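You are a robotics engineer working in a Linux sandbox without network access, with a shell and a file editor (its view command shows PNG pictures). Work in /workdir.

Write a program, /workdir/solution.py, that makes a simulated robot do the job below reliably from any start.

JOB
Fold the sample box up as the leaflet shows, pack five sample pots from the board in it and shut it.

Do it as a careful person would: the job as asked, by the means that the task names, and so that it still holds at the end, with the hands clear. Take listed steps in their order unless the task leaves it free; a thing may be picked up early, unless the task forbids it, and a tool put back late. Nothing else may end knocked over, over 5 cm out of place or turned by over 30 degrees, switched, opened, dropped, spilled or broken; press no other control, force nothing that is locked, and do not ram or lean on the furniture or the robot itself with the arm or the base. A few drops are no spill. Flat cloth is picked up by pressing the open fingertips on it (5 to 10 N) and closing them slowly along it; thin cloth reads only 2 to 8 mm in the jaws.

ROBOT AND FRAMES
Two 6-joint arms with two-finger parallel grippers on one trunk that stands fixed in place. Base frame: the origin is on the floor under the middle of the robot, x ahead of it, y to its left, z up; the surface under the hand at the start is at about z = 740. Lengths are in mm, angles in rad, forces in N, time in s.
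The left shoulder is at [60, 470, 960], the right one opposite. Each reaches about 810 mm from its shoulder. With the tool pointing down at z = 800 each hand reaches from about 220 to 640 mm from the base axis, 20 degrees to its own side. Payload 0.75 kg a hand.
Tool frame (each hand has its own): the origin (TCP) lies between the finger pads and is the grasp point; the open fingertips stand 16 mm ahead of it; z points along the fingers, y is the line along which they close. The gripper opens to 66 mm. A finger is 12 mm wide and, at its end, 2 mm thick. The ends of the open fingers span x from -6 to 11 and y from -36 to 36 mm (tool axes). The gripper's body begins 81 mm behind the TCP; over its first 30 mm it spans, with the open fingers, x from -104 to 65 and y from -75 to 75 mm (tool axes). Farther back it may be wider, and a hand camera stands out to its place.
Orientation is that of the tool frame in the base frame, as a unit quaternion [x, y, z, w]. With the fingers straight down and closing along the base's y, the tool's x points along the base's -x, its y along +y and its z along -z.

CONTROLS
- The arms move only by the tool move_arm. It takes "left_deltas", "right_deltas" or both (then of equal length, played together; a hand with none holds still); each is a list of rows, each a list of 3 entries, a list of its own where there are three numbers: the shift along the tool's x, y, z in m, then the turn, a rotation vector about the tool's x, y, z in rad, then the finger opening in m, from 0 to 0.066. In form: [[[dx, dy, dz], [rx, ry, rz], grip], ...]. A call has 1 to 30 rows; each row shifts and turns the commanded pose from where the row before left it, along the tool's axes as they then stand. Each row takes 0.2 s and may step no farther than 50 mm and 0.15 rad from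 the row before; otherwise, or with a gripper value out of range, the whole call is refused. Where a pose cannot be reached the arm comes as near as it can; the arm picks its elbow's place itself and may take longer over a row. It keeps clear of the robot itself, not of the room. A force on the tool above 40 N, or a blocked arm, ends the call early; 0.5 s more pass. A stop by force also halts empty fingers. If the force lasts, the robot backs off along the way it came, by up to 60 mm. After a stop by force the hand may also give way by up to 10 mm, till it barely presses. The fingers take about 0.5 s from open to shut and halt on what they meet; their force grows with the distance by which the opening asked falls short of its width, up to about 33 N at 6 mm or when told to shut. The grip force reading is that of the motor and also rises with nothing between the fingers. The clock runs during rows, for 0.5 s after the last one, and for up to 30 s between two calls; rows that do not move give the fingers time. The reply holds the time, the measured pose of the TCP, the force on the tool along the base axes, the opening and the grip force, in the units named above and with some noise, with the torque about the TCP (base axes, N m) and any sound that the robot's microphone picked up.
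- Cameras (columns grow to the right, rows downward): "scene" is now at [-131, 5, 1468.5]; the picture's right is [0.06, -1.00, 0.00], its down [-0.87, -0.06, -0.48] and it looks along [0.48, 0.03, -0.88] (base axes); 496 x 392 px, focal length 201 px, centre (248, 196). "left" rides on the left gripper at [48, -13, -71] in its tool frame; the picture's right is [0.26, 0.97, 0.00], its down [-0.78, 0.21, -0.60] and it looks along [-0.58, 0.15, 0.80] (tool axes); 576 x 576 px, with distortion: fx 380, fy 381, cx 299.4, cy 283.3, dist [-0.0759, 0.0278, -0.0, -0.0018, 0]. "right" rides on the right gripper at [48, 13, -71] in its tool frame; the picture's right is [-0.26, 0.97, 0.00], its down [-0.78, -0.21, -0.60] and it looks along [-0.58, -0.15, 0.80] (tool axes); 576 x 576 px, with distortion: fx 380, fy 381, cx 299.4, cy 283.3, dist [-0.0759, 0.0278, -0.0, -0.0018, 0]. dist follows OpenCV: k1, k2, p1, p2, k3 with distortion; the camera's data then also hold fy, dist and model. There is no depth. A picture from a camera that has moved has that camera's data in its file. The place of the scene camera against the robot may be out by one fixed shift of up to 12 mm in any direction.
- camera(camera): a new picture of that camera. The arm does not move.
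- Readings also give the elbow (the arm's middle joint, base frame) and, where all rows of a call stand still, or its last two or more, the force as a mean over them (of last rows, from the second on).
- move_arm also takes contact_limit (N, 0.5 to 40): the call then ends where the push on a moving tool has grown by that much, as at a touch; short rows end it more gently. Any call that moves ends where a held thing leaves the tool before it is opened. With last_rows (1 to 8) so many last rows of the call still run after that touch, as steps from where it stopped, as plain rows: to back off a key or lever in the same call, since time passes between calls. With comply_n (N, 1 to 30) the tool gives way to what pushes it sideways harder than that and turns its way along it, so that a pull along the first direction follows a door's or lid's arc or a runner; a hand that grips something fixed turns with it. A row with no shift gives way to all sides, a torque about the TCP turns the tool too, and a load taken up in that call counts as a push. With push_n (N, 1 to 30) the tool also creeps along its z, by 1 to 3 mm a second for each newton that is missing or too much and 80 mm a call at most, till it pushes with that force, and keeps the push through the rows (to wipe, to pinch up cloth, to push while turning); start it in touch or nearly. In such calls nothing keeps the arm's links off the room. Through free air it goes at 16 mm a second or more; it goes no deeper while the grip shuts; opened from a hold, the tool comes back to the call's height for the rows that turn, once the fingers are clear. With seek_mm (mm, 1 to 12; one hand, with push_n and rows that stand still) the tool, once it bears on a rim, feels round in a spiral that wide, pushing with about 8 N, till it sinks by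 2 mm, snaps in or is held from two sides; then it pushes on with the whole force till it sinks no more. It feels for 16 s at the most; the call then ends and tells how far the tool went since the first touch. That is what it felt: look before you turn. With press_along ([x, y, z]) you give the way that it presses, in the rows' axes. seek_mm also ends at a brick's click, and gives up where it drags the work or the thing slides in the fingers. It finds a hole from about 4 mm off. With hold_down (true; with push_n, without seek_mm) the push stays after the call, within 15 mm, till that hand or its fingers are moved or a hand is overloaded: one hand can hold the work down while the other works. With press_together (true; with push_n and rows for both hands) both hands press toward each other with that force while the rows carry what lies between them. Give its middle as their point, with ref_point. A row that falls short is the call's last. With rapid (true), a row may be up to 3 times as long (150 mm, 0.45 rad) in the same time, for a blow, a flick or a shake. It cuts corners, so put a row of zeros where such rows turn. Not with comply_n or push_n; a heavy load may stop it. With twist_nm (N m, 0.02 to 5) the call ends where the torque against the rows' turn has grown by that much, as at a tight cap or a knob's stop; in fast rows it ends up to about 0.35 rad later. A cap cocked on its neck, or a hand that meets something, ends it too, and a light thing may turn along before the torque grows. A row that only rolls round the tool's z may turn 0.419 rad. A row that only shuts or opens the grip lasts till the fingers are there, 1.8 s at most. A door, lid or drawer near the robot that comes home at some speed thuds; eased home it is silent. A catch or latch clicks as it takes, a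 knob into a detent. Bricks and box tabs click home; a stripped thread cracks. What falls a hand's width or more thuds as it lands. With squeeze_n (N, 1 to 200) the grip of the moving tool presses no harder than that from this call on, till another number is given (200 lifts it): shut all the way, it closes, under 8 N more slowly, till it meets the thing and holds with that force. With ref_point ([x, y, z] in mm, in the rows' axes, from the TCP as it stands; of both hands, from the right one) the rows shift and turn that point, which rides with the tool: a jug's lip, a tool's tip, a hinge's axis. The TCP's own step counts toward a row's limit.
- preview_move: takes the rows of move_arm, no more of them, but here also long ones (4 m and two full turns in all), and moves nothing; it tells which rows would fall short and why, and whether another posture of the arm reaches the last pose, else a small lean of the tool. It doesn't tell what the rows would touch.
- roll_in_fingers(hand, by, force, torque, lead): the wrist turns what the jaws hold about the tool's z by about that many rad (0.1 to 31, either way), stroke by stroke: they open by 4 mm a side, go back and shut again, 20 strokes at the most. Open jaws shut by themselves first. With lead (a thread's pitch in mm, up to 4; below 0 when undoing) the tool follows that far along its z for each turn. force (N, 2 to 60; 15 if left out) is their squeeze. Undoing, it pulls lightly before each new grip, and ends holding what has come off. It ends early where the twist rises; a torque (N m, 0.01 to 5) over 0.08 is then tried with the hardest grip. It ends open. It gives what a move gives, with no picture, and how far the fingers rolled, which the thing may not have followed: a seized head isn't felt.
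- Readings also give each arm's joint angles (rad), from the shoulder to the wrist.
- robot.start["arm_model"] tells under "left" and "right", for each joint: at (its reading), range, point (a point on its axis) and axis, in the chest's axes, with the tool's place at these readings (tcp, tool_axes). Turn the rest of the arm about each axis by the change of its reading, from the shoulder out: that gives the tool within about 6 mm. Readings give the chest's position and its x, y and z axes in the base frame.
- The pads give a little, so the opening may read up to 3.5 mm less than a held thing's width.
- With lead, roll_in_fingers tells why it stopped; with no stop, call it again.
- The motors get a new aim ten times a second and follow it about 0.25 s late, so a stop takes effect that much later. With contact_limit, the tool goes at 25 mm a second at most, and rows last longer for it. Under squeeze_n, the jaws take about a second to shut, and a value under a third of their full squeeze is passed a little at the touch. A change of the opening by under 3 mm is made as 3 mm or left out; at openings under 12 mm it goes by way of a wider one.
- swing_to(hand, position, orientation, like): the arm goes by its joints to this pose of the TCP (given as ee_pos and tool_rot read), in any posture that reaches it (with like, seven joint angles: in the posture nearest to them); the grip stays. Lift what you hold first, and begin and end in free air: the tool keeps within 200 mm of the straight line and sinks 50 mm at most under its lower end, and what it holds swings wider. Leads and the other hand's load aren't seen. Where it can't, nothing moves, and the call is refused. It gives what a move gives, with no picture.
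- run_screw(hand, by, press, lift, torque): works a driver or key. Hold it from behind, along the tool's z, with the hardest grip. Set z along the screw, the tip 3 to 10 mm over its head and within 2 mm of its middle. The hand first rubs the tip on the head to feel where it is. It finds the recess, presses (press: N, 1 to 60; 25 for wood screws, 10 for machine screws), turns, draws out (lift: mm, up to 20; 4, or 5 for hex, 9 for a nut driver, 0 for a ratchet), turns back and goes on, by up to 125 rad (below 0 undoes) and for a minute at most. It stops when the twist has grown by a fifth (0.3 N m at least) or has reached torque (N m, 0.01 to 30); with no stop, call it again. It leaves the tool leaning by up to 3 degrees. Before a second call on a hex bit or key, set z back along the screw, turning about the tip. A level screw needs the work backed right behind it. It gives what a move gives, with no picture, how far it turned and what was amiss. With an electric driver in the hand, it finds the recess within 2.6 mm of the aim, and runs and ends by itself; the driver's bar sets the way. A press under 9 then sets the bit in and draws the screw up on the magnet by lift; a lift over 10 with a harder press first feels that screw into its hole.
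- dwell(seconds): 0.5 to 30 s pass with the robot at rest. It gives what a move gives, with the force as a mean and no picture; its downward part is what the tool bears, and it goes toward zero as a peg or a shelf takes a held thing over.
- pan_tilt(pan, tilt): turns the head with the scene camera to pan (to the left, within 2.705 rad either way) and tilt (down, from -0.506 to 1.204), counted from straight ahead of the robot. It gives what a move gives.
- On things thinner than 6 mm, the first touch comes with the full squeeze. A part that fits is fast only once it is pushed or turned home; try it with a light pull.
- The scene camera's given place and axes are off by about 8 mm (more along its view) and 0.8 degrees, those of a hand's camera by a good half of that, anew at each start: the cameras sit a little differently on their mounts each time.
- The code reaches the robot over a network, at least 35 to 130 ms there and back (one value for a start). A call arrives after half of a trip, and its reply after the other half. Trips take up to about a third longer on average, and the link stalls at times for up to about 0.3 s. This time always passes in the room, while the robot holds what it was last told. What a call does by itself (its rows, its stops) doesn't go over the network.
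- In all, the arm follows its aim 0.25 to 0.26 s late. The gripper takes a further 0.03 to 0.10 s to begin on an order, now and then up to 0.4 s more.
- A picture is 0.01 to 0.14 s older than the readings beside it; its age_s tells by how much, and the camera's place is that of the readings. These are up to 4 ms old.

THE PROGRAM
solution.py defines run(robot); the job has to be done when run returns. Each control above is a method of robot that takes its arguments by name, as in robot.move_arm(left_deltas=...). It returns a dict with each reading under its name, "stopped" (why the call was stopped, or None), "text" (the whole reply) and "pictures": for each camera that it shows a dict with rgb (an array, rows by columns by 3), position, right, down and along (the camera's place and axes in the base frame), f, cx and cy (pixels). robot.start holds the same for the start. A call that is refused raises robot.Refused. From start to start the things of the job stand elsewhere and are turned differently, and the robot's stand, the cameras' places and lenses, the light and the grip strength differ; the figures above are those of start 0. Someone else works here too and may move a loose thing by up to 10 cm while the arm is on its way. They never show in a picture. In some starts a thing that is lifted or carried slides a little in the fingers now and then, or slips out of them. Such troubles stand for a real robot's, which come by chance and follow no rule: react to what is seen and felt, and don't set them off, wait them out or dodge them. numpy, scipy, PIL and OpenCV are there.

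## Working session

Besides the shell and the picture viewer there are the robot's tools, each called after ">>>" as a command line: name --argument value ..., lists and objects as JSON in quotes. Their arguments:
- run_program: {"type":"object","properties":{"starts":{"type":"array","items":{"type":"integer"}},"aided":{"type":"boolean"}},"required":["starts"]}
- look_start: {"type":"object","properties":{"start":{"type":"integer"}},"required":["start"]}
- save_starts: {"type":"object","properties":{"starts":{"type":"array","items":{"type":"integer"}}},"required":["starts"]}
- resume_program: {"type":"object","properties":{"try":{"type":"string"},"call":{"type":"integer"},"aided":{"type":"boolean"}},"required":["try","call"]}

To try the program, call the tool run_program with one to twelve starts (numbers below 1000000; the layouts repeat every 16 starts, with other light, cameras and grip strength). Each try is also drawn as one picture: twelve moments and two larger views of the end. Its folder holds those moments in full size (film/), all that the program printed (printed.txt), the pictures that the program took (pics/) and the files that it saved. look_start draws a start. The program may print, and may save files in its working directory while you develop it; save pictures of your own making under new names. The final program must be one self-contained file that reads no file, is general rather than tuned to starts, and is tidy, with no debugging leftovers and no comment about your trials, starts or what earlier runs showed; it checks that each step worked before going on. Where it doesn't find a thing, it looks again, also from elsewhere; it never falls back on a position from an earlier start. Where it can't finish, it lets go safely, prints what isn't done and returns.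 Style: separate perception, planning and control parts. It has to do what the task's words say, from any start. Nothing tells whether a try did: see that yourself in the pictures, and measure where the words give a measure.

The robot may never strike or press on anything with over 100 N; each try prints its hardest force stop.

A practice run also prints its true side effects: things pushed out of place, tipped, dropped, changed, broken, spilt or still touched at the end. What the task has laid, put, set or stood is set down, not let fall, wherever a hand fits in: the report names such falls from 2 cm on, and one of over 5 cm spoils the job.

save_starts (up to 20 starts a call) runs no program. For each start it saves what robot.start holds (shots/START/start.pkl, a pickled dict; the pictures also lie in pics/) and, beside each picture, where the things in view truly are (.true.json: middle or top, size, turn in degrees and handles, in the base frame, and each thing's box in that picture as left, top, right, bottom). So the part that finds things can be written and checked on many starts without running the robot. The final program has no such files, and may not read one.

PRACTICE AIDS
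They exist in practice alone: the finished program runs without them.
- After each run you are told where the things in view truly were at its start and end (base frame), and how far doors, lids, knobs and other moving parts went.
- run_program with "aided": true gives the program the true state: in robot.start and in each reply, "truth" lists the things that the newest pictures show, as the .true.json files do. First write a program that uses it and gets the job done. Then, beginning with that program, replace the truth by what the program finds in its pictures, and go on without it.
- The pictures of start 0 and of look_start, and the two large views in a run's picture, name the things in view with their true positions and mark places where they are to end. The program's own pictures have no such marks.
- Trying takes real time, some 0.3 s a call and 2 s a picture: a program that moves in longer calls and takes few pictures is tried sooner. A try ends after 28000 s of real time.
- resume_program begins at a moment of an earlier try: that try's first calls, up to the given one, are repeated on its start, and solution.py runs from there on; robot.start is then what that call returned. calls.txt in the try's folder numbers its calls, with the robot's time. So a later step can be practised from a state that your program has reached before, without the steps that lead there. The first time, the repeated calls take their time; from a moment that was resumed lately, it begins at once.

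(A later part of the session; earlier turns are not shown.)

```bash
cd /workdir; sed -n 1,430p src/c_plan.py
```

```text
# ======================================================================================================================
# Planning: room for the arms
# ======================================================================================================================

WRIST_REACH, BODY_MARGIN, HAND_MARGIN, FINGER_MARGIN, AMPLE = 597.0, 8.0, 14.0, 2.0, 20.0


def joint_room(hand, joints):
    """For each posture, how far it is from the ends of the arm's range, in mm at the hand."""
    ends = np.minimum(joints - JOINT_RANGE[:, 0], JOINT_RANGE[:, 1] - joints).min(-1)
    upper = np.linalg.norm(UPPER_ARM)
    bend = joints[..., 2] - np.arctan2(UPPER_ARM[0], UPPER_ARM[2])
    stretch = np.sqrt(upper ** 2 + FOREARM ** 2 + 2 * upper * FOREARM * np.cos(bend))
    return np.minimum(200 * (ends - 0.09), WRIST_REACH - stretch)


def ball_room(balls, world, touching=(), leading=()):
    """For each posture, the mm that hand and forearm have to spare, but for panels that the fingers touch or lead along."""
    clear = np.where(ON_FINGER, np.inf, balls[..., 2] - TABLE_Z - CARD)
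    for solid in world.fixtures():
        clear = np.minimum(clear, solid.distance(balls))
    near = np.full_like(clear, np.inf)
    for name, solid in [*world.box.raised_solids().items(), *enumerate(world.contents())]:
        if name not in leading:
            near = np.minimum(near, np.where(ON_FINGER & (name in touching), np.inf, solid.distance(balls)))
    clear, near = clear - BALL_RADII, near - BALL_RADII
    return np.where(ON_FINGER, 3 * (np.minimum(clear, near) - FINGER_MARGIN),
                    np.minimum(clear - BODY_MARGIN, 3 * (near - 2 * FINGER_MARGIN))).min(-1)


def room_between(balls, others):
    """For each posture of one arm, the mm to spare from all the postures of the other."""
    gaps = cdist(balls.reshape(-1, 3), others.reshape(-1, 3)) - np.tile(BALL_RADII, others[..., 0, 0].size)
    return (gaps.min(-1).reshape(balls.shape[:-1]) - BALL_RADII).min(-1) - HAND_MARGIN


def park_joints(hand):
    waist = 40.0 if hand == 'left' else 0.0
    return solve_arm(hand, SHOULDER[hand] + vectors(200 * cosd(waist), 200 * sind(waist), 80), hand_rot(waist + 90))


def plan_travel(hand, start, goal, gap, world, others, laden=False):
    """Joint angles along a free way between two postures, lifting the arm as far as needed."""
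    def spare(joints):
        arm = Arm(hand, joints)
        balls = arm.balls(gap)
        rooms = [ball_room(balls, world), room_between(balls, others)]
        if laden:
            solids = [TABLE, *world.fixtures(), *world.box.solids().values()]
            rooms += [solid.distance(arm.tcp + arm.rot @ PADS) - 1.5 * POT_RADIUS for solid in solids]
        return np.min(rooms, axis=0)

    def lifted(joints, by):
        return joints - by * np.eye(6)[1]

    needed, park = min(6.0, spare(np.array([start, goal])).min() - 1), park_joints(hand)
    lifts = sorted(itertools.product((0, 0.12, 0.25, 0.4, 0.6), repeat=2), key=sum)
    routes = [[lifted(start, a), lifted(goal, b)] for a, b in lifts]
    routes += [[lifted(start, a), np.r_[start[0], park[1:3], start[3:]], np.r_[goal[0], park[1:3], goal[3:]], lifted(goal, b)]
               for a, b in lifts]
    for route in routes:
        if spare(polyline([start, *route, goal], 0.06)).min() >= needed:
            return polyline([start, *route, goal], 0.17)[1:]
    raise Trouble(f'there is no free way for the {hand} arm')


def leaning(hand, points, lean, roll):
    """Fingers down, the wrist leaning toward the arm's shoulder."""
    x, y, _ = np.moveaxis(SHOULDER[hand] - points, -1, 0)
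    return hand_rot(np.degrees(np.arctan2(y, x)), lean) @ turn(2, roll)


def plan_view(hand, seat, points, distance, world, others, near, taken=()):
    """A posture in which the hand's camera sees most of these points, from another side than in the views already taken."""
    target = points.mean(0)
    lean, roll, factor = grid(np.arange(-30, 46, 7.5), np.arange(-180, 180, 15.0), [0.8, 1.0, 1.25]).T
    rots = leaning(hand, target, lean, roll)
    along = rots @ seat.rot[:, 2]
    tcps = target - along * (distance * factor)[:, None] - rots @ seat.origin
    joints = solve_arm(hand, tcps, rots)
    rays = unit((points - tcps[:, None]) @ rots - seat.origin)
    fingers = hand_balls(FULL_GAP)[BALL_SIDES != 0] - seat.origin
    hidden = ((fingers ** 2).sum(-1) - (rays @ fingers.T) ** 2 < (HAND_BALLS[BALL_SIDES != 0, 3] + 3) ** 2).any(-1)
    seen = ~hidden & (np.abs(rays @ seat.rot[:, :2]).max(-1) < 0.7 * rays @ seat.rot[:, 2])
    merit = (80 * seen.mean(-1) - 60 * np.hypot(along[:, 0], along[:, 1]) ** 2 - 50 * np.abs(factor - 1)
             - 4 * np.abs(joints - near).max(-1))
    for view in taken:
        merit += 25 * np.minimum(np.linalg.norm(rots[:, :, 0] - view.carrier().rot[:, 0], axis=-1), 1.4)
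    reachable = np.flatnonzero(joint_room(hand, joints) > 5)
    balls = Arm(hand, joints[reachable]).balls(FULL_GAP)
    free = reachable[(ball_room(balls, world) > 12) & (room_between(balls, others) > 10)
                     & (balls[..., 2].min(-1) > TABLE_Z + 70)]
    return joints[free[np.argmax(merit[free])]] if len(free) else None


# ======================================================================================================================
# Planning: the strokes of each step, in the frame of the box
# ======================================================================================================================

@dataclass(eq=False)
class Way:
    """One way to do a step: named strokes, the panels that the fingers touch, and the panel angles passed through."""
    strokes: dict
    touching: tuple = ()
    stages: tuple = ({},)
    held_on: tuple = ()
    cost: float = 0.0
    frame: Frame = field(default_factory=lambda: Frame.flat(0, 0, 0))
    leading: tuple = ()
    partners: tuple = ()

    def __post_init__(self):
        self.outline = sum((s[np.unique(np.linspace(0, len(s) - 1, 4).astype(int))] for s in self.strokes.values()),
                           next(iter(self.strokes.values()))[0]).placed(self.frame)


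@dataclass
class Plan:
    """A way and the hand that takes it; for the other hand, a pose that holds the box down or a plan of its own."""
    way: Way
    hand: str
    merit: float
    hold: Stroke = None
    partner: 'Plan' = None


def on_flap(radius, angle, inward=0.0):
    """In the frame of a crease, a point of its flap."""
    return vectors(-radius * cosd(angle) + inward * sind(angle), 0, CARD / 2 + radius * sind(angle) + inward * cosd(angle))


def level_tilt(gap, clear=0.0):
    """The tilt at which one finger stands on the card and the other is so far off the table."""
    return -np.degrees(np.arcsin((CARD - clear) / gap))


def seating(flip, lean, beyond=6.0):
    """One finger comes down on the table beyond a flap's edge, and the hand rocks onto the other, behind the crease."""
    outer = vectors(BEHIND - FULL_GAP, 0, 0)
    rots = hand_rot(0, level_tilt(FULL_GAP) + np.array([-SEAT_ROCK, 0, SEAT_ROCK, SEAT_ROCK]), lean, flip)
    above = np.r_[vectors(-beyond, 0, [75, 45, 22, 12, 7]), ramp([-beyond, 0, 7], 7 * Z, 4)]
    return {'descend': Stroke.of_tip(outer + above, rots[0], FULL_GAP, -flip),
            'outer seat': Stroke.of_tip(outer, rots[0], FULL_GAP, -flip),
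            'inner seat': Stroke.of_tip(vectors(BEHIND, 0, CARD), rots[1:], FULL_GAP, flip, force=-SEAT_PUSH * Z)}


def pumping(length, flip, lean, lifts):
    """The outer finger takes the flap by its edge, and the hand rocks on the inner one to lift it.

    The flap keeps a part of each lift, so that the next one, from the next of these angles, takes it higher."""
    strokes = {}
    for number, start in enumerate(lifts):
        anchors = vectors((4 if number else BEHIND) - np.interp(RISES, [4, 22], [0, 2]), 0, CARD)
        to_edge = on_flap(length, start + RISES, -CARD / 2) - anchors
        slopes, width = np.degrees(np.arctan2(to_edge[:, 2], -to_edge[:, 0])), np.linalg.norm(to_edge, axis=1)
        tilts = slopes - slopes[0] + level_tilt(width[0], TIP_CLEAR + start / 15)
        gaps = width * cosd(slopes - tilts)
        closing = np.r_[FULL_GAP, ramp(FULL_GAP, gaps[0], 5), [gaps[0]] * 3]
        opening = np.minimum(gaps[-1] + 3 + 5 * np.arange(9), FULL_GAP)
        strokes[f'pinch {number}'] = Stroke.of_tip(
            anchors[0], hand_rot(0, level_tilt(closing, TIP_CLEAR + (start + closing - gaps[0]) / 15), lean, flip), closing, flip,
            np.where(closing > gaps[0], closing, gaps[0] - OVERCLOSE), (3, 0, -15.5))
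        rock = Stroke.of_tip(anchors, hand_rot(0, tilts, lean, flip), gaps, flip, gaps[0] - OVERCLOSE / 2, (3, 0, -19))
        ease = Stroke.of_tip(anchors[-1], hand_rot(0, np.linspace(tilts[-1], 2, 9), lean, flip), opening, flip)
        strokes.update({f'rock {number}': rock, f'ease {number}': (rock[[-1, -1]] + ease).pushing(LIGHT_PUSH)})
    return strokes


def firming(hand, crease):
    """The force to add through a rock: an arm that lifts an edge toward itself tends to lose its footing."""
    away = np.clip(0.15 + 3 * unit(crease.into(SHOULDER[hand]))[0], 0, 1)
    return away * vectors(5, 0, np.interp(RISES, [22, 36], [-6, 0])) @ crease.rot.T


def forking(length, flip, lean):
    """From the end of the prising, one finger goes under the lifted flap, the other comes down on it, and they shut."""
    tilt, gap, depth = -30.0, 34.0, 20.0
    upward, across = vectors(sind(tilt), 0, cosd(tilt)), vectors(cosd(tilt), 0, -sind(tilt))
    beside = on_flap(length, 19, -CARD / 2) - 3 * across
    under = beside - upward * (beside[2] - 3) / upward[2]
    share, rot = np.linspace(0, 1, 9)[1:], hand_rot(0, tilt, lean, flip)
    fork = Stroke.of_tip(np.linspace(vectors(4 - FULL_GAP, 0, 9), under, 9)[1:],
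                         hand_rot(0, 4 + (tilt - 4) * share, lean, flip), FULL_GAP + (gap - FULL_GAP) * share ** 2, -flip)
    inner = on_flap(length - depth, np.array([28, 28, 39, 50, 60, 60, 60]), CARD / 2)
    meet = Stroke.of_tip(np.linspace(under + across * gap, inner[0], 6)[1:-1], rot, np.linspace(gap, 14, 6)[1:-1], flip)
    shut = Stroke.of_tip(inner, rot, [14, 14, 10, 6, CARD, CARD, CARD], flip, [14, 14, 10, 6, 0, 0, 0])
    return {'fork': fork, 'shut': meet + shut}, length - depth


def swinging(radius, start, end, flip, lean, gap=0.0):
    angles = ramp(start, end, 6)
    return Stroke.of_tip(on_flap(radius, angles), hand_rot(0, angles - 90, lean, flip), gap)


def creasing(start, behind, points, overclose, flip, lean):
    """With a standing flap between the fingers, one goes down behind it and the other presses it over by these points."""
    anchor, push = vectors(behind, 0, CARD), -18 * Z
    over = Stroke.of_tip(anchor + 10 * Z, hand_rot(0, 3, lean, flip), FULL_GAP, flip)
    to_flap = np.r_[vectors([-64], 0, [3]), points - anchor]
    gaps = np.linalg.norm(to_flap, axis=1)
    crease = Stroke.of_tip(anchor, hand_rot(0, np.degrees(np.arctan2(to_flap[:, 2], -to_flap[:, 0])), lean, flip), gaps, flip,
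                           gaps - overclose, push)
    part = Stroke.of_tip(np.linspace(start, anchor + 10 * Z, 7)[1:], hand_rot(0, np.linspace(-15, 3, 7)[1:], lean, flip),
                         np.minimum(np.linspace(0, 80, 7)[1:], FULL_GAP), flip)
    return {'part': part, 'anchor': over.shifted(-10 * Z), 'crease': crease,
            'leave': replace(crease, grip=gaps + 4)[np.r_[-1, len(gaps) - 1:0:-2]].pushing(LIGHT_PUSH) + over + over.onward(70 * Z, 20)}


SEAT_ROCK, SEAT_PUSH, SEAT_LEVER, TIP_CLEAR, BEHIND = 2.2, 12.0, 56.0, 0.4, 7.0
PUMP, OVERCLOSE, SWING, EAR_PEAK, LIGHT_PUSH = 43.0, 11.0, 128.0, 147.0, -10 * Z
FLAP_PEAKS = {'left side': 158.0, 'right side': 158.0, 'left lid wing': 172.0,
              'right lid wing': 172.0, 'lid flap': 116.0}
FLAP_LIFTS, RISES = (0, 17), np.r_[np.linspace(0, 2.1, 5), 3, 4.5, ramp(4.5, PUMP, 3.5)]
LEANS = (0, -12, 12, -24, 24)


def rest_angle(peak):
    """Where a crease springs back to."""
    return 0.65 * (peak - 11)


@functools.cache
def flap_ways(name):
    """Ways to fold a flap while its parent lies flat."""
    panel, peak, ways = PANELS[name], FLAP_PEAKS[name], []
    angles, swing = ramp(70, peak, 8), min(peak, SWING)
    points = np.r_[vectors([-14], 0, [17]), on_flap(np.linspace(24, 30, len(angles)), angles, -CARD / 2)]
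    for along, flip, lean in itertools.product((0, -22, 22), (1, -1), LEANS):
        fork, radius = forking(panel.length, flip, lean)
        strokes = {**seating(flip, lean), **pumping(panel.length, flip, lean, FLAP_LIFTS), **fork,
                   'fold': swinging(radius, 60, swing, flip, lean), 'return': swinging(radius, swing, rest_angle(swing), flip, lean)}
        if peak > swing:
            strokes.update(creasing(on_flap(radius, rest_angle(swing)), 46, points, 0, flip, lean))
        else:
            opened = strokes['return'][[-1] * 3].opened(34)
            strokes['leave'] = opened + opened.onward(-60 * opened.rot[0, :, 2], 20)
        ways.append(Way(strokes, (name,), ({name: 60}, {name: swing}), (), abs(along) / 8 + lean ** 2 / 45,
                        panel.frame @ Frame.flat(0, along, 0)))
    return tuple(ways)


@functools.cache
def ear_ways(name):
    """One finger stands inside the ear, and the other comes round it from outside and takes the ear along.

    The first sweep keeps the finger flat on the ear, so that it cannot push the side wall over and jam the ear."""
    ear, side = PANELS[name], PANELS[PANELS[name].parent]
    outward, onward = -side.frame.rot[:, 0], -ear.frame.rot[:, 0]
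    corner, push = vectors(side.crease[0], ear.crease[1], CARD), -16 * Z

    def beside_ear(radius, angle, clear):
        radius, angle, clear = (np.reshape(value, (-1, 1)) for value in (radius, angle, clear))
        return (corner + radius * (cosd(angle) * onward - sind(angle) * outward)
                + clear * (sind(angle) * onward + cosd(angle) * outward))

    def sweeping(radius, start, end, least, flip):
        angles = np.r_[[start] * 3, ramp(start, end, 7)]
        anchor = beside_ear(radius, end, -CARD / 2)[0]
        outer = beside_ear(np.maximum(radius * cosd(end - angles), least), angles, np.r_[28, 20, 13, np.linspace(7, 0, len(angles) - 3)])
        x, y, _ = (anchor - outer).T
        gaps = np.minimum(np.hypot(x, y), FULL_GAP)
        return Stroke.of_tip(anchor, hand_rot(np.degrees(np.arctan2(y, x)), np.interp(gaps, [5, 40], [0, 4]), 0, flip), gaps, flip)

    ways = []
    for flip in (1, -1):
        sweeps = [sweeping(*sweep, flip) for sweep in EAR_SWEEPS]
        strokes = {'descend': sweeps[0][[0] * 3].shifted(vectors(0, 0, [75, 45, 15]))}
        for number, (sweep, onward_sweep) in enumerate(zip(sweeps, sweeps[1:] + [None])):
            back = sweep[[-1, -1, -2, -3, -4, -5, -6, -8, -10, 1, 0, 0]].pushing(LIGHT_PUSH)
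            if onward_sweep:
                above = Stroke.of_tip(np.linspace(sweep.tip[0], onward_sweep.tip[0], 5) + 10 * Z, Slerp([0, 4], Rotation.from_matrix(
                    [sweep.rot[0], onward_sweep.rot[0]]))(range(5)).as_matrix(), FULL_GAP, flip)
            else:
                above = back.onward(70 * Z, 18).pushing(0)
            strokes.update({f'anchor {number}': sweep[0], f'return {number}': back + above,
                            f'sweep {number}': (sweep + replace(sweep[[-1] * 2], grip=np.zeros(2))).pushing(push)})
        ways.append(Way(strokes, (name, ear.parent), tuple({name: angle} for angle in (0, 60, EAR_PEAK))))
    return tuple(ways)


EAR_SWEEPS = ((47, 0, 56, 26), (40, 26, 110, 30), (50, 58, EAR_PEAK, 30))
FRONT = ('front wall', 'wall top', 'inner wall', 'left front ear', 'right front ear')
SIDES = ('left side', 'right side')
LID = ('back wall', 'lid', 'left lid wing', 'right lid wing', 'lid flap')
ROLLED, TWIST_TILT = dict.fromkeys(FRONT + SIDES, 90.0), -52.0


def raising(flip, lean):
    """The edge of the inner wall is bent up a little; the outer finger goes under it and lifts the front wall by it.

    The finger keeps to a circle that holds the three panels taut."""
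    def outer(points, tilts=-45):
        return Stroke.of_tip(points, hand_rot(0, tilts, lean, flip), FULL_GAP, -flip)

    bending = {**seating(flip, lean), **pumping(PANELS['wall top'].length + PANELS['inner wall'].length, flip, lean, FLAP_LIFTS[:1])}
    under = outer(np.linspace((-109, 0, 6), (-111, 0, 3), 8), np.linspace(-4, -45, 8)) + outer(ramp((-111, 0, 3), (-87, 0, 3), 6))
    slopes, sink = ramp(1, 86, 5), outer(on_flap(88, ramp(86, 27, 9)))
    return {**{name: stroke.shifted(-PANELS['front wall'].length * X) for name, stroke in bending.items()},
            'stand': under + outer(on_flap(np.interp(slopes, [15, 86], [87, 90]), slopes)), 'sink': sink,
            'enter': sink[[-1] * 4].shifted(np.outer([-70, -45, -20, 0], sink.rot[-1, :, 2]))}


def twisting(flip, lean):
    """The fingers hold inner wall and wall top flat between them, so that only the crease at their tips can give."""
    wall, tilt = TWIST_TILT + 90, TWIST_TILT
    hinge, rot = on_flap(PANELS['front wall'].length, wall), hand_rot(0, tilt, lean, flip)
    gaps, tilts = np.r_[ramp(44, 6, 7), 3, 3, 3], ramp(tilt, tilt + 90, 6)
    insert = Stroke.of_tip(on_flap(ramp(86, PANELS['front wall'].length, 8), wall), rot, 44)
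    twist = Stroke.of_tip(hinge, hand_rot(0, tilts, lean, flip), CARD, 0, 0)
    shares = np.linspace(0, 1, 9)[1:]
    part = Stroke.of_tip(on_flap(49 - 4 * shares, wall, -CARD / 2 - 6 * shares), hand_rot(0, tilt + 50 * (1 - shares), lean, flip),
                         np.minimum(130 * shares, FULL_GAP), -flip)
    return {'clamp': insert + Stroke.of_tip(hinge, rot, gaps, 0, gaps * (gaps > CARD)), 'twist': twist,
            'part': twist[np.flatnonzero(tilts > tilt + 46)[::-1]] + part}


def rolling(flip, lean):
    """The outer finger backs the front wall, the inner one takes the inner wall down, and both squeeze it home."""
    walls = ramp(TWIST_TILT + 85, 90, 7)
    rear = Stroke.of_tip(on_flap(45.5, walls, -CARD / 2), hand_rot(0, TWIST_TILT, lean, flip), FULL_GAP, -flip,
                         force=np.outer(walls / 90, 3 * X))

    def outside(heights, tilts, gaps, grips, inward, down):
        return Stroke.of_tip(vectors(-CARD / 2, 0, heights), hand_rot(0, tilts, lean, flip), gaps, -flip, grips,
                             vectors(inward, 0, np.negative(down)))

    gaps, tilts, heights, down = polyline([(FULL_GAP, TWIST_TILT, 47, 0), (22, -45, 47, 0), (22, -25, 46, 8), (23, -3, 45, 10),
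                                           (35, -3, 38, 5), (36, 2, 28, 5), (36, 2, 9, 3)], 4).T
    closing = np.r_[ramp(36, 10, 2), 10, 10, 10]
    opened = outside(12, [4, 2, 0], 34, 34, 0, 0)
    return {'rear': rear, 'roll': outside(heights, tilts, gaps, gaps, 3, down),
            'squeeze': outside(9, np.interp(closing, [10, 26], [-1, 2]), closing, np.minimum(closing, 2 * closing - 26), 3, 3),
            'shear': outside(9, np.r_[ramp(-2, 7, 1.5), 7, 7], 10, 0, 3, 6),
            'regrip': outside(9, [6, 3, 0, -3, -3, -3, -3, -3], [14] * 4 + [10] * 4, [14] * 4 + [0] * 4, 0, 0),
            'leave': opened + opened.onward(70 * Z, 20)}


@functools.cache
def front_ways():
    """Ways to raise the front wall and to roll it over the ears."""
    ways = []
    for along, flip, lean in itertools.product((0, -18, 18), (1, -1), LEANS[:3]):
        strokes = {**raising(flip, lean), **twisting(flip, lean), **rolling(flip, lean)}
        ways.append(Way(strokes, FRONT, ({}, {'front wall': 45}, {'front wall': 75}, ROLLED), ('base',), abs(along) / 8 + abs(lean) / 3,
                        PANELS['front wall'].frame @ Frame.flat(0, along, 0), FRONT))
    return tuple(ways)


@functools.cache
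def wall_ways(name, angle=80.0):
    """Ways to take hold of a side wall that stands at about this angle, and to leave it upright."""
    ways = []
    for along, flip, lean in itertools.product((0, -30, 30), (1, -1), (0, -20, 20, -34, 34)):
        descend = Stroke.of_tip(on_flap(30, angle) + vectors(0, 0, [60, 35, 15, 0]), hand_rot(0, angle - 90, lean, flip), 40)
        upright = swinging(30, angle, 90 if angle == 90 else 97, flip, lean)
        opened = upright[[-1] * 3].opened(34)
        strokes = {'descend': descend, 'hold': descend[[-1] * 4].opened(0),
                   'leave': upright + upright[[-1] * 3] + opened + opened.onward(60 * Z, 20)}
        ways.append(Way(strokes, (name,), cost=abs(along) / 8 + abs(lean) / 3, frame=PANELS[name].frame @ Frame.flat(0, along, 0)))
    return tuple(ways)


@functools.cache
def drag_ways():
    """Ways to drag the flat blank with a fingertip."""
    ways = []
    for heading, y in itertools.product(range(0, 360, 45), (30, 60)):
        descend = Stroke.of_tip(vectors(0, y, CARD + np.array([170, 120, 70, 40, 20, 10])), hand_rot(heading))
        ways.append(Way({'descend': descend, 'hold': descend[-1].shifted(-10 * Z), 'leave': descend[:1:-1]}))
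    return tuple(ways)


def grip_ways(box):
    """Sets of ways to move the box: one for each side wall that stands, or else the ways to drag it."""
    angle = 90.0 if box.angles['front wall'] > 50 else 80.0
    return [wall_ways(name, angle) for name in SIDES if box.angles[name] > 50] or [drag_ways()]


def on_lid(wall, lid):
    """The frame that takes points of the flat lid to where they are at these angles of back wall and lid."""
    return PANELS['back wall'].folded(wall) @ PANELS['lid'].folded(lid)


@functools.cache
def back_ways():
    """Ways to raise the back wall by a wing of the lid, which swivels between the fingertips."""
    def holding(side, flip, angles, leans):
        pivots = [on_lid(min(angle, 90), max(angle - 90, 0)).out([side * PANELS['lid'].outline[0, 0], 210, 30]) for angle in angles]
        return Stroke.of_pads(np.array(pivots), hand_rot(180, 0, leans, flip))

    ways, angles = [], np.r_[0, ramp(0, 102, 4)]
    for side, flip, leans in itertools.product((1, -1), (1, -1), ((0, 40), (20, 46), (-20, 40))):
        rise = holding(side, flip, angles, np.interp(angles, angles[[0, -1]], leans))
        sink = rise[::-1][:int((angles > BACK_REST).sum())]
        opened = sink[[-1] * 3].opened(34)
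        strokes = {'descend': rise[[0] * 4].opened(40).shifted(np.outer([-70, -45, -20, 0], rise.rot[0, :, 2])),
                   'hold': rise[[0] * 4], 'rise': rise[1:], 'sink': sink,
                   'leave': opened + opened.onward(-60 * opened.rot[0, :, 2], 20)}
        ways.append(Way(strokes, (), ({}, {'back wall': 45}, {'back wall': 90, 'lid': 12}), FRONT[:3], abs(leans[0]) / 10, leading=LID))
    return tuple(ways)


def lid_top(slope, along):
    """A point on the outside of the lid, so far from its hinge, while the back wall stands."""
    return vectors(0, 74 - along * cosd(slope) + CARD / 2 * sind(slope), 50.7 + along * sind(slope) + CARD / 2 * cosd(slope))


@functools.cache
def tuck_ways():
    """Ways for the hand in front: it keeps the box from sliding, then takes the lid by its edge and tucks the flap in."""
    ways = []
    for (tilt, gap, inmost), flip, lean in itertools.product(((-25, 35, 104), (-15, 40, 97)), (1, -1), (0, -15, 15, -28, 28)):
        def fork(points, tilts=tilt):
            return Stroke.of_tip(points, hand_rot(90, tilts, lean, flip), gap, flip)

        edge = inmost + 26
        around = polyline([(0, -84, 38), (0, -102, 60), (0, -102, 150), (0, -24, 178)], 14)
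        slopes = ramp(50, 25, 2.5)
        pressed = fork(lid_top(np.array([7, 5, 3.5, 2, 1, 0.5]), 128))
        strokes = {'descend': fork(polyline([(0, -92, 110), (0, -86, 38), (0, -77, 36)], 15), -38),
                   'around': fork(around, np.interp(range(len(around)), [3, 9], [-38, tilt])),
                   'take': fork(np.r_[[(0, -16, 164)], lid_top(slopes, edge - (slopes - 25) / 5)]),
                   'push': fork(lid_top(np.linspace(25, 21, 9), np.linspace(edge, inmost, 9))),
                   'tuck': fork(lid_top(ramp(21, 13, 2), inmost + np.array([0, 0, 1, 2]))),
                   'slip': fork(lid_top(np.linspace(12.5, 9, 6), np.linspace(inmost + 6, 128, 6))),
                   'press': pressed, 'leave': pressed.onward(20 * Z, 4) + pressed.shifted(20 * Z).onward(60 * Z, 20)}
        ways.append(Way(strokes, FRONT, ({'back wall': 90, 'lid': 65},), cost=abs(lean) / 5, leading=LID))
    return tuple(ways)
```

```bash
cd /workdir; sed -n 430,840p src/c_plan.py
```

```text
    return tuple(ways)


@functools.cache
def lid_ways():
    """Ways for the hand behind: one finger sweeps back wall and lid over, and the other ends as a stop behind the wall."""
    ways, walls, slopes = [], ramp(40, 90, 5), ramp(90, 28, 4)
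    rising = np.r_[vectors(0, [235, 225, 210], [100, 102, 105]), vectors(0, 74 + 170 * cosd(walls), CARD / 2 + 170 * sind(walls))]
    points = np.r_[rising, lid_top(slopes, np.interp(slopes, [28, 60, 90], [56, 110, 121]))]
    tilts = np.r_[np.full(len(rising), 20), np.interp(slopes, [28, 60], [34, 20])]
    gaps = np.r_[np.linspace(20, FULL_GAP, len(rising)), np.full(len(slopes), FULL_GAP)]
    behind = vectors(0, [79, 76, 74, 73.5], 40)
    _, across, up = (lid_top(28, 54) - behind).T
    for flip, lean in itertools.product((1, -1), (0, -15, 15, -28, 28)):
        sweep = Stroke.of_tip(points, hand_rot(90, tilts, lean, flip), gaps, -flip)
        stop = Stroke.of_tip(behind, hand_rot(90, np.degrees(np.arctan2(up, -across)), lean, flip), np.hypot(across, up), flip)
        strokes = {'descend': sweep[[0] * 5].shifted(vectors(0, 0, np.linspace(100, 0, 5))), 'sweep': sweep + stop,
                   'leave': stop.onward(12 * Y, 4) + stop.shifted(12 * Y).onward(70 * Z, 18)}
        ways.append(Way(strokes, (), ({}, {'back wall': 90}, SHUT), cost=abs(lean) / 5, leading=LID, partners=tuck_ways()))
    return tuple(ways)


SHUT = dict.fromkeys(LID, 90.0)
BACK_REST = 50.0
HOLD_SPOTS = {'base': grid([-50, -25, 0, 25, 50], [30, 48], [CARD]), 'wall top': grid([-80, -40, 0, 40, 80], [-70.5], [52.4])}


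def hold_spots(way):
    return np.concatenate([spots for name, spots in HOLD_SPOTS.items() if name in way.held_on])


def plan_hold(hand, world, way, others):
    """The best pose in which a hand can press the box on the table while the other hand takes its way."""
    spots = hold_spots(way)
    spot, lean, roll = grid(np.arange(len(spots)), [0, 15, 28, 36, 44], [0, 45, 90, 135, 180, -135, -90, -45]).T
    points = world.box.frame.out(spots[spot.astype(int)])
    poses = Stroke.of_tip(points, leaning(hand, points, lean, roll))
    joints = solve_arm(hand, poses.tcp, poses.rot)
    spare, cost = joint_room(hand, joints), lean / 8 + np.linalg.norm(spots, axis=1)[spot.astype(int)] / 40 + np.abs(joints[:, 5])
    for stage in (*way.stages, None):
        left = np.flatnonzero(spare >= 0)
        if not len(left):
            return None, -np.inf
        balls = Arm(hand, joints[left]).balls(0.0)
        spare[left] = np.minimum(spare[left], room_between(balls, others) if stage is None else ball_room(balls, world.bent(stage), way.held_on))
    best = np.argmax(np.where(spare >= 0, np.minimum(spare, AMPLE) - cost, -np.inf))
    return (poses[int(best)], spare[best]) if spare[best] >= 0 else (None, -np.inf)


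def rim_room(world, stages):
    """The mm that the moving panels have to spare from the other things while they pass through these stages."""
    rim = np.concatenate([world.box.bent(stage).rim(25, stage) for stage in stages])
    rim = rim[rim[:, 2] > TABLE_Z + 2 * CARD]
    return min(solid.distance(rim).min() for solid in world.fixtures()) - BODY_MARGIN if len(rim) else np.inf


def partner_room(plan, world, others):
    """The mm that the hand with this plan has to spare, from the other arm as well."""
    if plan is None:
        return -np.inf
    path = plan.way.outline.placed(world.box.frame)
    balls = Arm(plan.hand, solve_arm(plan.hand, path.tcp, path.rot)).balls(path.gap)
    return min(plan.merit + plan.way.cost, room_between(balls, others).min() + HAND_MARGIN / 2)


def choose(ways, world, enough=np.inf, hands=HANDS):
    """The best plan that these ways offer where the box now is, or the first with enough room; None if there is none."""
    ranked, box_room = [], rim_room(world, ways[0].stages)
    for way, hand in itertools.product(ways, hands) if box_room >= 0 else ():
        path = way.outline.placed(world.box.frame)
        joints = solve_arm(hand, path.tcp, path.rot)
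        spare = min(joint_room(hand, joints).min(), box_room, AMPLE, *-3 * TABLE.distance(path.tip[path.tip[:, 2] < TABLE_Z + 5]))
        if spare >= 0 and np.abs(np.diff(joints, axis=0)).max() < np.pi:
            ranked.append((spare - way.cost, spare, way, hand, joints))
    best, partners = None, {}
    for merit, spare, way, hand, joints in sorted(ranked, key=lambda entry: -entry[0]):
        if best and (best.merit >= merit or best.merit + best.way.cost >= enough):
            break
        balls, hold = Arm(hand, joints).balls(way.outline.gap), None
        spare = min(spare, *(ball_room(balls, world.bent(stage), way.touching, way.leading).min() for stage in way.stages))
        if way.held_on and spare >= 0:
            hold, hold_room = plan_hold(OTHER[hand], world, way, balls)
            spare = min(spare, hold_room)
        if way.partners and spare >= 0:
            if hand not in partners:
                partners[hand] = choose(way.partners, world, enough, [OTHER[hand]])
            spare = min(spare, partner_room(partners[hand], world, Arm(hand, joints[-5]).balls(FULL_GAP)))
        if spare >= 0 and (not best or spare - way.cost > best.merit):
            best = Plan(way, hand, spare - way.cost, hold, partners.get(hand))
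    return best


# ======================================================================================================================
# Planning: where the box has to stand for a step, and how it gets there
# ======================================================================================================================

MAP_CORNER, MAP_CELL, MAP_SIZE, MAP_HEIGHTS = np.array([-150.0, -700.0]), 5.0, np.array([250, 350]), (2, 40, 130)
YAW_TO_MM, PASSING_ROOM, GOOD_ROOM, HOLDER_REACH, FAR_AWAY = 3.0, 14.0, 8.0, 700.0, (5000, 0, 0)
REACH_RADII, REACH_YAWS = np.arange(100, 900, 20.0), np.arange(-180, 181, 7.5)


def thinned(points, spacing):
    """One low and one high point, at most, of each square of this size."""
    points = vectors(*points[:, :2].T, np.take(MAP_HEIGHTS, points[:, 2] > 20))
    return points[np.unique(np.round(points / spacing), axis=0, return_index=True)[1]]


def place_gaps(places, place):
    """How far each of the places is from one place, with turns counted as mm."""
    return np.hypot(np.linalg.norm(places[:, :2] - place[:2], axis=1), YAW_TO_MM * wrap(places[:, 2] - place[2]))


class Floor:
    """Where on the table the box has room and can be held, and the shortest ways to there.

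    It keeps to places that it can leave again once both side walls stand."""

    def __init__(self, world):
        cells = MAP_CORNER + MAP_CELL * grid(*map(np.arange, MAP_SIZE))
        layers = [np.min([solid.distance(vectors(*cells.T, TABLE_Z + height)) for solid in world.fixtures()], axis=0)
                  for height in MAP_HEIGHTS]
        self.map = np.array([layer - MAP_CELL * distance_transform_edt(layer < 0) for layer in np.reshape(layers, (-1, *MAP_SIZE))])
        may_turn = bool(grip_ways(world.box)[0][0].touching)
        walled = world.box.bent(ROLLED).rim(20, SIDES if may_turn else ())
        self.rim = thinned(world.box.frame.into(np.r_[world.box.rim(20), walled[world.box.frame.into(walled)[:, 1] < 74]]), 14)
        here, self.step = world.box.place, 15.0 if may_turn else 6.0
        axes = [now + self.step * np.arange(min(0, np.ceil((low - now) / self.step)), max(0, (high - now) // self.step) + 1)
                for now, (low, high) in zip(here, [(280, 660), (-150, 600)])]
        axes.append(here[2] + np.arange(0, 360 if may_turn else 1, self.step / YAW_TO_MM))
        self.places, self.shape = grid(*axes), list(map(len, axes))
        self.start = int(np.argmin(np.linalg.norm(self.places - here, axis=1)))
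        self.room, overhang = self.survey(self.rim, self.places)
        self.grip = np.max([self.grip_room(ways) for ways in grip_ways(world.box)], axis=0)
        self.toll = (1 + np.maximum(PASSING_ROOM - self.room, 0) / 2 + np.maximum(30 - self.room, 0) / 30 + overhang / 100
                     + np.maximum(GOOD_ROOM - self.grip, 0))
        self.explore()

    def grip_room(self, ways):
        """For each place, a guess at the room for a hand that holds the box in one of these ways."""
        body = ways[0].outline.tip[-1] * (1, 1, 0) + vectors(*grid((-60, 0, 60), (-45, 45)).T, MAP_HEIGHTS[2])
        return np.minimum(reach_at(ways, self.places), self.survey(body, self.places)[0] - 20)

    def work_room(self, box, way, places):
        """For each place, a guess at the room that the raised panels and the hand leave in a step."""
        rim = box.frame.into(np.concatenate([box.bent(stage).rim(25, stage) for stage in way.stages]))
        wrists = way.outline.tcp - 90 * way.outline.rot[..., 2]
        return np.minimum(self.survey(thinned(rim[rim[:, 2] > 20], 20), places)[0] - BODY_MARGIN,
                          self.survey(thinned(wrists, 30), places)[0] - 35)

    def survey(self, rim, places):
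        """For each place, the mm between points of the box and the other things, and how far they overhang the table."""
        rooms, overhangs = [], []
        for some in np.array_split(places, len(places) // 4000 + 1):
            points = rim[:, :2] @ np.swapaxes(turn(2, some[:, 2])[:, :2, :2], 1, 2) + some[:, None, :2]
            cells = np.clip(np.round((points - MAP_CORNER) / MAP_CELL).astype(int), 0, MAP_SIZE - 1)
            rooms.append(self.map[np.searchsorted(MAP_HEIGHTS, rim[:, 2]), cells[..., 0], cells[..., 1]].min(-1, initial=99))
            overhangs.append((np.abs(points - TABLE.frame.origin[:2]) - TABLE.half[:2]).max((1, 2), initial=0))
        return np.concatenate(rooms), np.concatenate(overhangs)

    def explore(self):
        """Finds the ways. Where the box has too little room now, it may go only where it gets more."""
        leeway = place_gaps(self.places, self.places[self.start]) / 25 - 3
        free = np.all([room >= np.minimum(room[self.start] + leeway, 2) for room in (self.room, self.grip)], axis=0)
        nodes = np.arange(len(free)).reshape(self.shape)
        pairs = [(nodes[1:], nodes[:-1], 1), (nodes[:, 1:], nodes[:, :-1], 1), (nodes[1:, 1:], nodes[:-1, :-1], 1.4),
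                 (nodes[1:, :-1], nodes[:-1, 1:], 1.4), (nodes, np.roll(nodes, 1, axis=2), 1)]
        one, other, length = (np.concatenate([np.broadcast_to(pair[i], pair[0].shape).ravel() for pair in pairs]) for i in range(3))
        kept, tolls = free[one] & free[other], self.step * length * (self.toll[one] + self.toll[other]) / 2
        links = coo_matrix((tolls[kept], (one[kept], other[kept])), (len(free),) * 2)
        self.lengths, self.before = dijkstra(links, directed=False, indices=self.start, return_predecessors=True)

    def shun(self, place):
        self.toll += 40 * np.exp(-(place_gaps(self.places, place) / 40) ** 2)
        self.explore()

    def path_to(self, node):
        """Places from where the box is to one of the places, in as few straight legs as cost no more than that way."""
        nodes = [node]
        while nodes[0] != self.start:
            nodes.insert(0, self.before[nodes[0]])
        corners, scale = self.places[nodes], np.array([1, 1, YAW_TO_MM])
        corners[:, 2] = np.unwrap(corners[:, 2], period=360)
        path, first, tolls = [corners[:1]], 0, self.toll.reshape(self.shape)
        while first < len(nodes) - 1:
            for last in range(len(nodes) - 1, first, -1):
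                leg = ramp(corners[first] * scale, corners[last] * scale, 12) / scale
                passed = map_coordinates(tolls, ((leg - self.places[0]) * scale / self.step).T, order=1, mode='grid-wrap')
                allowed = self.toll[nodes[first + 1:last + 1]]
                if passed.max() <= allowed.max() + 0.5 and (passed - 1).sum() <= (allowed - 1).sum() + 2:
                    break
            path.append(leg)
            first = last
        return np.concatenate(path)


@functools.cache
def reach_table(ways):
    """The room that an arm has in the best of these ways, by distance and yaw of the box as seen from its shoulder."""
    places = grid(SHOULDER['left'][0] + REACH_RADII, SHOULDER['left'][1:2], REACH_YAWS)
    rots, origins = turn(2, places[:, 2:]), vectors(places[:, :1], places[:, 1:2], TABLE_Z)
    best = np.full(len(places), -40.0)
    for way in sorted(ways, key=lambda way: way.cost):
        marks, chosen = np.c_[way.outline.tcp, 200 * way.outline.rot.reshape(-1, 9)], [0]
        for _ in range(6):
            chosen.append(np.argmax(cdist(marks, marks[chosen]).min(-1)))
        poses, open_ = way.outline[sorted(chosen)], best < AMPLE - way.cost
        joints = solve_arm('left', rotate(rots[open_], poses.tcp) + origins[open_], rots[open_] @ poses.rot)
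        spare = np.where(np.ptp(joints[..., 3:], axis=1).max(-1) < 3.6, joint_room('left', joints).min(-1), -40)
        best[open_] = np.maximum(best[open_], np.minimum(spare, 2 * AMPLE) - way.cost)
    return best.reshape(len(REACH_RADII), -1)


def reach_at(ways, places, hands=HANDS):
    """A quick guess at the merit of the best plan for each of many places of the box."""
    best = np.full(len(places), -np.inf)
    for hand in hands:
        x, y = (places[:, :2] - SHOULDER[hand][:2]).T
        at = [(np.hypot(x, y) - REACH_RADII[0]) / np.diff(REACH_RADII)[0],
              (wrap(places[:, 2] - np.degrees(np.arctan2(y, x))) - REACH_YAWS[0]) / np.diff(REACH_YAWS)[0]]
        merit = map_coordinates(reach_table(ways), at, order=1, mode='nearest')
        if ways[0].held_on:
            spots = hold_spots(ways[0])[:, :2] @ np.swapaxes(turn(2, places[:, 2])[:, :2, :2], 1, 2) + places[:, None, :2]
            merit = np.minimum(merit, HOLDER_REACH - np.linalg.norm(spots - SHOULDER[OTHER[hand]][:2], axis=-1).min(-1))
        if ways[0].partners:
            merit = np.minimum(merit, reach_at(ways[0].partners, places, [OTHER[hand]]))
        best = np.maximum(best, merit)
    return best


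def best_station(floor, world, agenda, tries=60):
    """The place of the floor from which most of the coming steps can be done. The agenda lists groups of steps in order."""
    def worth(merits):
        total, onward, merits = 0.0, True, iter(merits)
        for group in agenda:
            group = np.array([next(merits) for _ in group])
            total = total + onward * (np.clip(group / GOOD_ROOM, 0, 1) * (1 + np.clip(group, 0, AMPLE) / 100)).sum(0)
            onward = onward & (group >= GOOD_ROOM).all(0)
        return total

    steps, nodes = sum(agenda, []), np.flatnonzero(np.isfinite(floor.lengths))
    places = floor.places[nodes]
    tolls = floor.lengths[nodes] / 1500 + sum(np.maximum(1 - room[nodes] / PASSING_ROOM, 0) for room in (floor.room, floor.grip))
    guesses, stages = [], itertools.accumulate((step.result for step in steps), Box.bent, initial=world.box)
    for step, box in zip(steps, stages):
        guesses.append(np.minimum(reach_at(step.ways, places), floor.work_room(box, step.ways[0], places)))
    guesses = np.array(guesses)
    hopes, best, best_worth = np.where(worth(guesses) > 0, worth(guesses) - tolls, -np.inf), None, -np.inf
    for attempt in range(tries):
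        at = np.argmax(hopes)
        if hopes[at] <= best_worth + attempt / tries:
            break
        merits, there = np.full(len(steps), -1.0), world.at(places[at])
        for number, step in enumerate(steps):
            hoped = np.r_[merits[:number], guesses[number:, at]]
            if worth(hoped) > worth(np.r_[merits[:number], -1, hoped[number + 1:]]):
                plan = choose(step.ways, there, AMPLE - 5)
                merits[number] = max(plan.merit, 0.5) if plan else -1
            there = there.bent(step.result)
        if worth(merits) > 0 and worth(merits) - tolls[at] > best_worth:
            best, best_worth = nodes[at], worth(merits) - tolls[at]
        gaps = place_gaps(places, places[at])
        hopes -= (hopes[at] - worth(merits) + tolls[at]) * np.exp(-(gaps / 70) ** 2)
        hopes[gaps < 25] = -np.inf
    return best


def plan_slide(world, path):
    """The hold with which the box can be moved farthest along a path, and the part of the path that it allows."""
    best, rots = (1, np.inf, None), turn(2, path[:, 2])
    for way, hand in itertools.product(sum(grip_ways(world.box), ()), HANDS):
        held = way.strokes['hold'][-1].placed(way.frame)
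        joints = solve_arm(hand, rotate(rots, held.tcp) + vectors(*path[:, :2].T, TABLE_Z), rots @ held.rot)
        spare = np.where(np.abs(np.diff(joints, axis=0, prepend=joints[:1])).max(-1) < 0.6, joint_room(hand, joints), -1)
        if spare[:2].min() < 0 or not choose([way], world.at(path[0]), hands=[hand]):
            continue
        spare = np.minimum(spare, ball_room(Arm(hand, joints).balls(34.0), world.at(FAR_AWAY)))
        for count in range(np.argmax(np.r_[spare, -1] < 0), 1, -1):
            merit = min(spare[:count].min(), AMPLE) - way.cost
            if (count, merit) > best[:2] and choose([way], world.at(path[count - 1]), hands=[hand]):
                best = (count, merit, Plan(way, hand, merit))
    return best[2], path[:best[0]]


def plan_station(world, agenda):
    """A path to the best place for the coming steps, along which the box can be held all the way; or None."""
    floor = Floor(world)
    for _ in range(5):
        node = best_station(floor, world, agenda)
        if node is None:
            break
        path = rest = floor.path_to(node)
        while len(rest) > 1 and (count := len(plan_slide(world, rest)[1])) > 1:
            rest = rest[count - 1:]
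        if len(rest) == 1:
            return path
        floor.shun(rest[:3][-1])
    return None


@dataclass
class Step:
    """A step of the folding: the panels that it moves, the angles at which it leaves them, and the least that will do."""
    name: str
    kind: str
    panels: tuple
    result: dict
    least: dict

    @property
    def ways(self):
        for_panel = {'flap': flap_ways, 'ear': ear_ways, 'wall': wall_ways}
        if self.kind in for_panel:
            return for_panel[self.kind](self.panels[0])
        return {'front': front_ways, 'back': back_ways, 'lid': lid_ways}[self.kind]()

    def holds(self, box):
        return all(box.angles[name] >= least for name, least in self.least.items())


def flap_step(name, angle):
    return Step(name, 'flap', (name,), {name: angle}, {name: angle - 15})


FOLDING = [[flap_step(name, 86.0) for name in SIDES],
           [Step(name, 'ear', (name,), {name: 85.0, PANELS[name].parent: 80.0}, {name: 76}) for name in PANELS if 'ear' in name],
           [Step(f'{name} upright', 'wall', (name,), {name: 85.0}, {name: 78}) for name in SIDES],
           [Step('front wall', 'front', ('front wall', 'inner wall'), ROLLED, dict.fromkeys(FRONT[:3], 78))],
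           [flap_step('left lid wing', 100.0), flap_step('right lid wing', 100.0), flap_step('lid flap', 66.0)],
           [Step('back wall', 'back', ('back wall', 'lid'), {'back wall': 41.0, 'lid': 2.0}, {'back wall': 30})]]
CLOSING = [[Step('lid', 'lid', ('back wall', 'lid', 'lid flap'), SHUT, {'back wall': 80, 'lid': 80})]]


# ======================================================================================================================
# Planning: the pots
# ======================================================================================================================

POT_SPOTS = np.array([(-52, 27), (52, 27), (0, 0), (-52, -27), (52, -27)], float)
GRIP_HEADINGS, GRIP_LEANS = np.arange(-180, 180, 15.0), np.array([0.0, -12, 12, -24, 24, -34, 34])
GRIP_HEIGHT, HOVER, RELEASE_GAP = 18.0, 80.0, 49.0


@dataclass
class Carry:
    """A hand, the feet of a pot before and after it is carried, and the poses of the hand as seen from each."""
    hand: str
    start: np.ndarray
    goal: np.ndarray
    pick: Stroke
    place: Stroke
    merit: float


def pot_grips(gap):
    headings, leans = grid(GRIP_HEADINGS, GRIP_LEANS).T
    return Stroke.of_pads(GRIP_HEIGHT * Z, hand_rot(headings, 0, leans), gap)


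def rate_grips(hand, foot, gap, world):
    """The merit of each grip on a pot that stands here, by heading and lean."""
    grips = pot_grips(gap).shifted(foot)
    joints = solve_arm(hand, grips.tcp + np.linspace(0, HOVER, 3)[:, None, None] * Z, grips.rot)
    spare = np.where(np.ptp(joints, axis=0).max(-1) < 1, joint_room(hand, joints).min(0), -1)
    reached = spare >= 0
    if reached.any():
        spare[reached] = np.minimum(spare[reached], ball_room(Arm(hand, joints[:, reached]).balls(gap), world).min(0))
    merit = np.where(spare >= 0, np.minimum(spare, AMPLE) - np.abs(joints[0, :, 5]), -np.inf)
    return merit.reshape(len(GRIP_HEADINGS), -1) - np.abs(GRIP_LEANS) / 4


def plan_carry(hand, world, start, goal):
    """The pot keeps upright if the hand leans alike at both ends."""
    world = world.without(start)
    picks, places = rate_grips(hand, start, FULL_GAP, world), rate_grips(hand, goal, RELEASE_GAP, world)
    merits = np.minimum(picks.max(0), places.max(0))
    lean = int(np.argmax(merits))
    pick, place = (int(np.argmax(rated[:, lean])) * len(GRIP_LEANS) + lean for rated in (picks, places))
    return Carry(hand, start, goal, pot_grips(FULL_GAP)[pick], pot_grips(RELEASE_GAP)[place], merits[lean])


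def plan_packing(world):
    """The next carry: of a pot into the box, or else to a free place where the arm nearer to the box can take it over."""
    def distance(hand, point):
        return np.linalg.norm(point[:2] - SHOULDER[hand][:2])

    free = [world.box.frame.out([*spot, CARD]) for spot in POT_SPOTS
            if all(np.linalg.norm(spot - taken) > 2 * POT_RADIUS + 3 for taken in world.packed)]
    near, far = sorted(HANDS, key=lambda hand: distance(hand, world.box.frame.origin))
    pots, fallback = sorted(world.pots, key=lambda pot: distance(near, pot)), []
    for hand, pot in itertools.product((near, far), pots):
        for goal in sorted(free, key=lambda goal: -distance(OTHER[hand], goal)):
            fallback.append(plan_carry(hand, world, pot, goal))
            if fallback[-1].merit >= GOOD_ROOM:
                return fallback[-1]
    solids = [*world.fixtures()[2:], *world.box.solids().values()]
    stops = [world.foot(x, y) for x, y in grid(np.arange(270, 600, 25.0), np.arange(-200, 250, 25.0))]
    stops = [stop for stop in stops if min(solid.distance(stop + 10 * Z) for solid in solids) > 2.6 * POT_RADIUS
             and np.ptp([world.foot(*stop[:2] + 1.3 * POT_RADIUS * way)[2] for way in grid((-1, 1), (-1, 1))]) == 0]
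    for stop in sorted(stops, key=lambda stop: max(distance(hand, stop) for hand in HANDS))[:12] if pots else ():
        onward = max((plan_carry(near, world, stop, goal).merit for goal in free), default=-np.inf)
        relay = plan_carry(far, world, pots[0], stop)
        fallback.append(replace(relay, merit=min(relay.merit, onward)))
        if fallback[-1].merit >= GOOD_ROOM:
            break
    best = max(fallback, key=lambda carry: carry.merit, default=None)
    return best if best and np.isfinite(best.merit) else None
```

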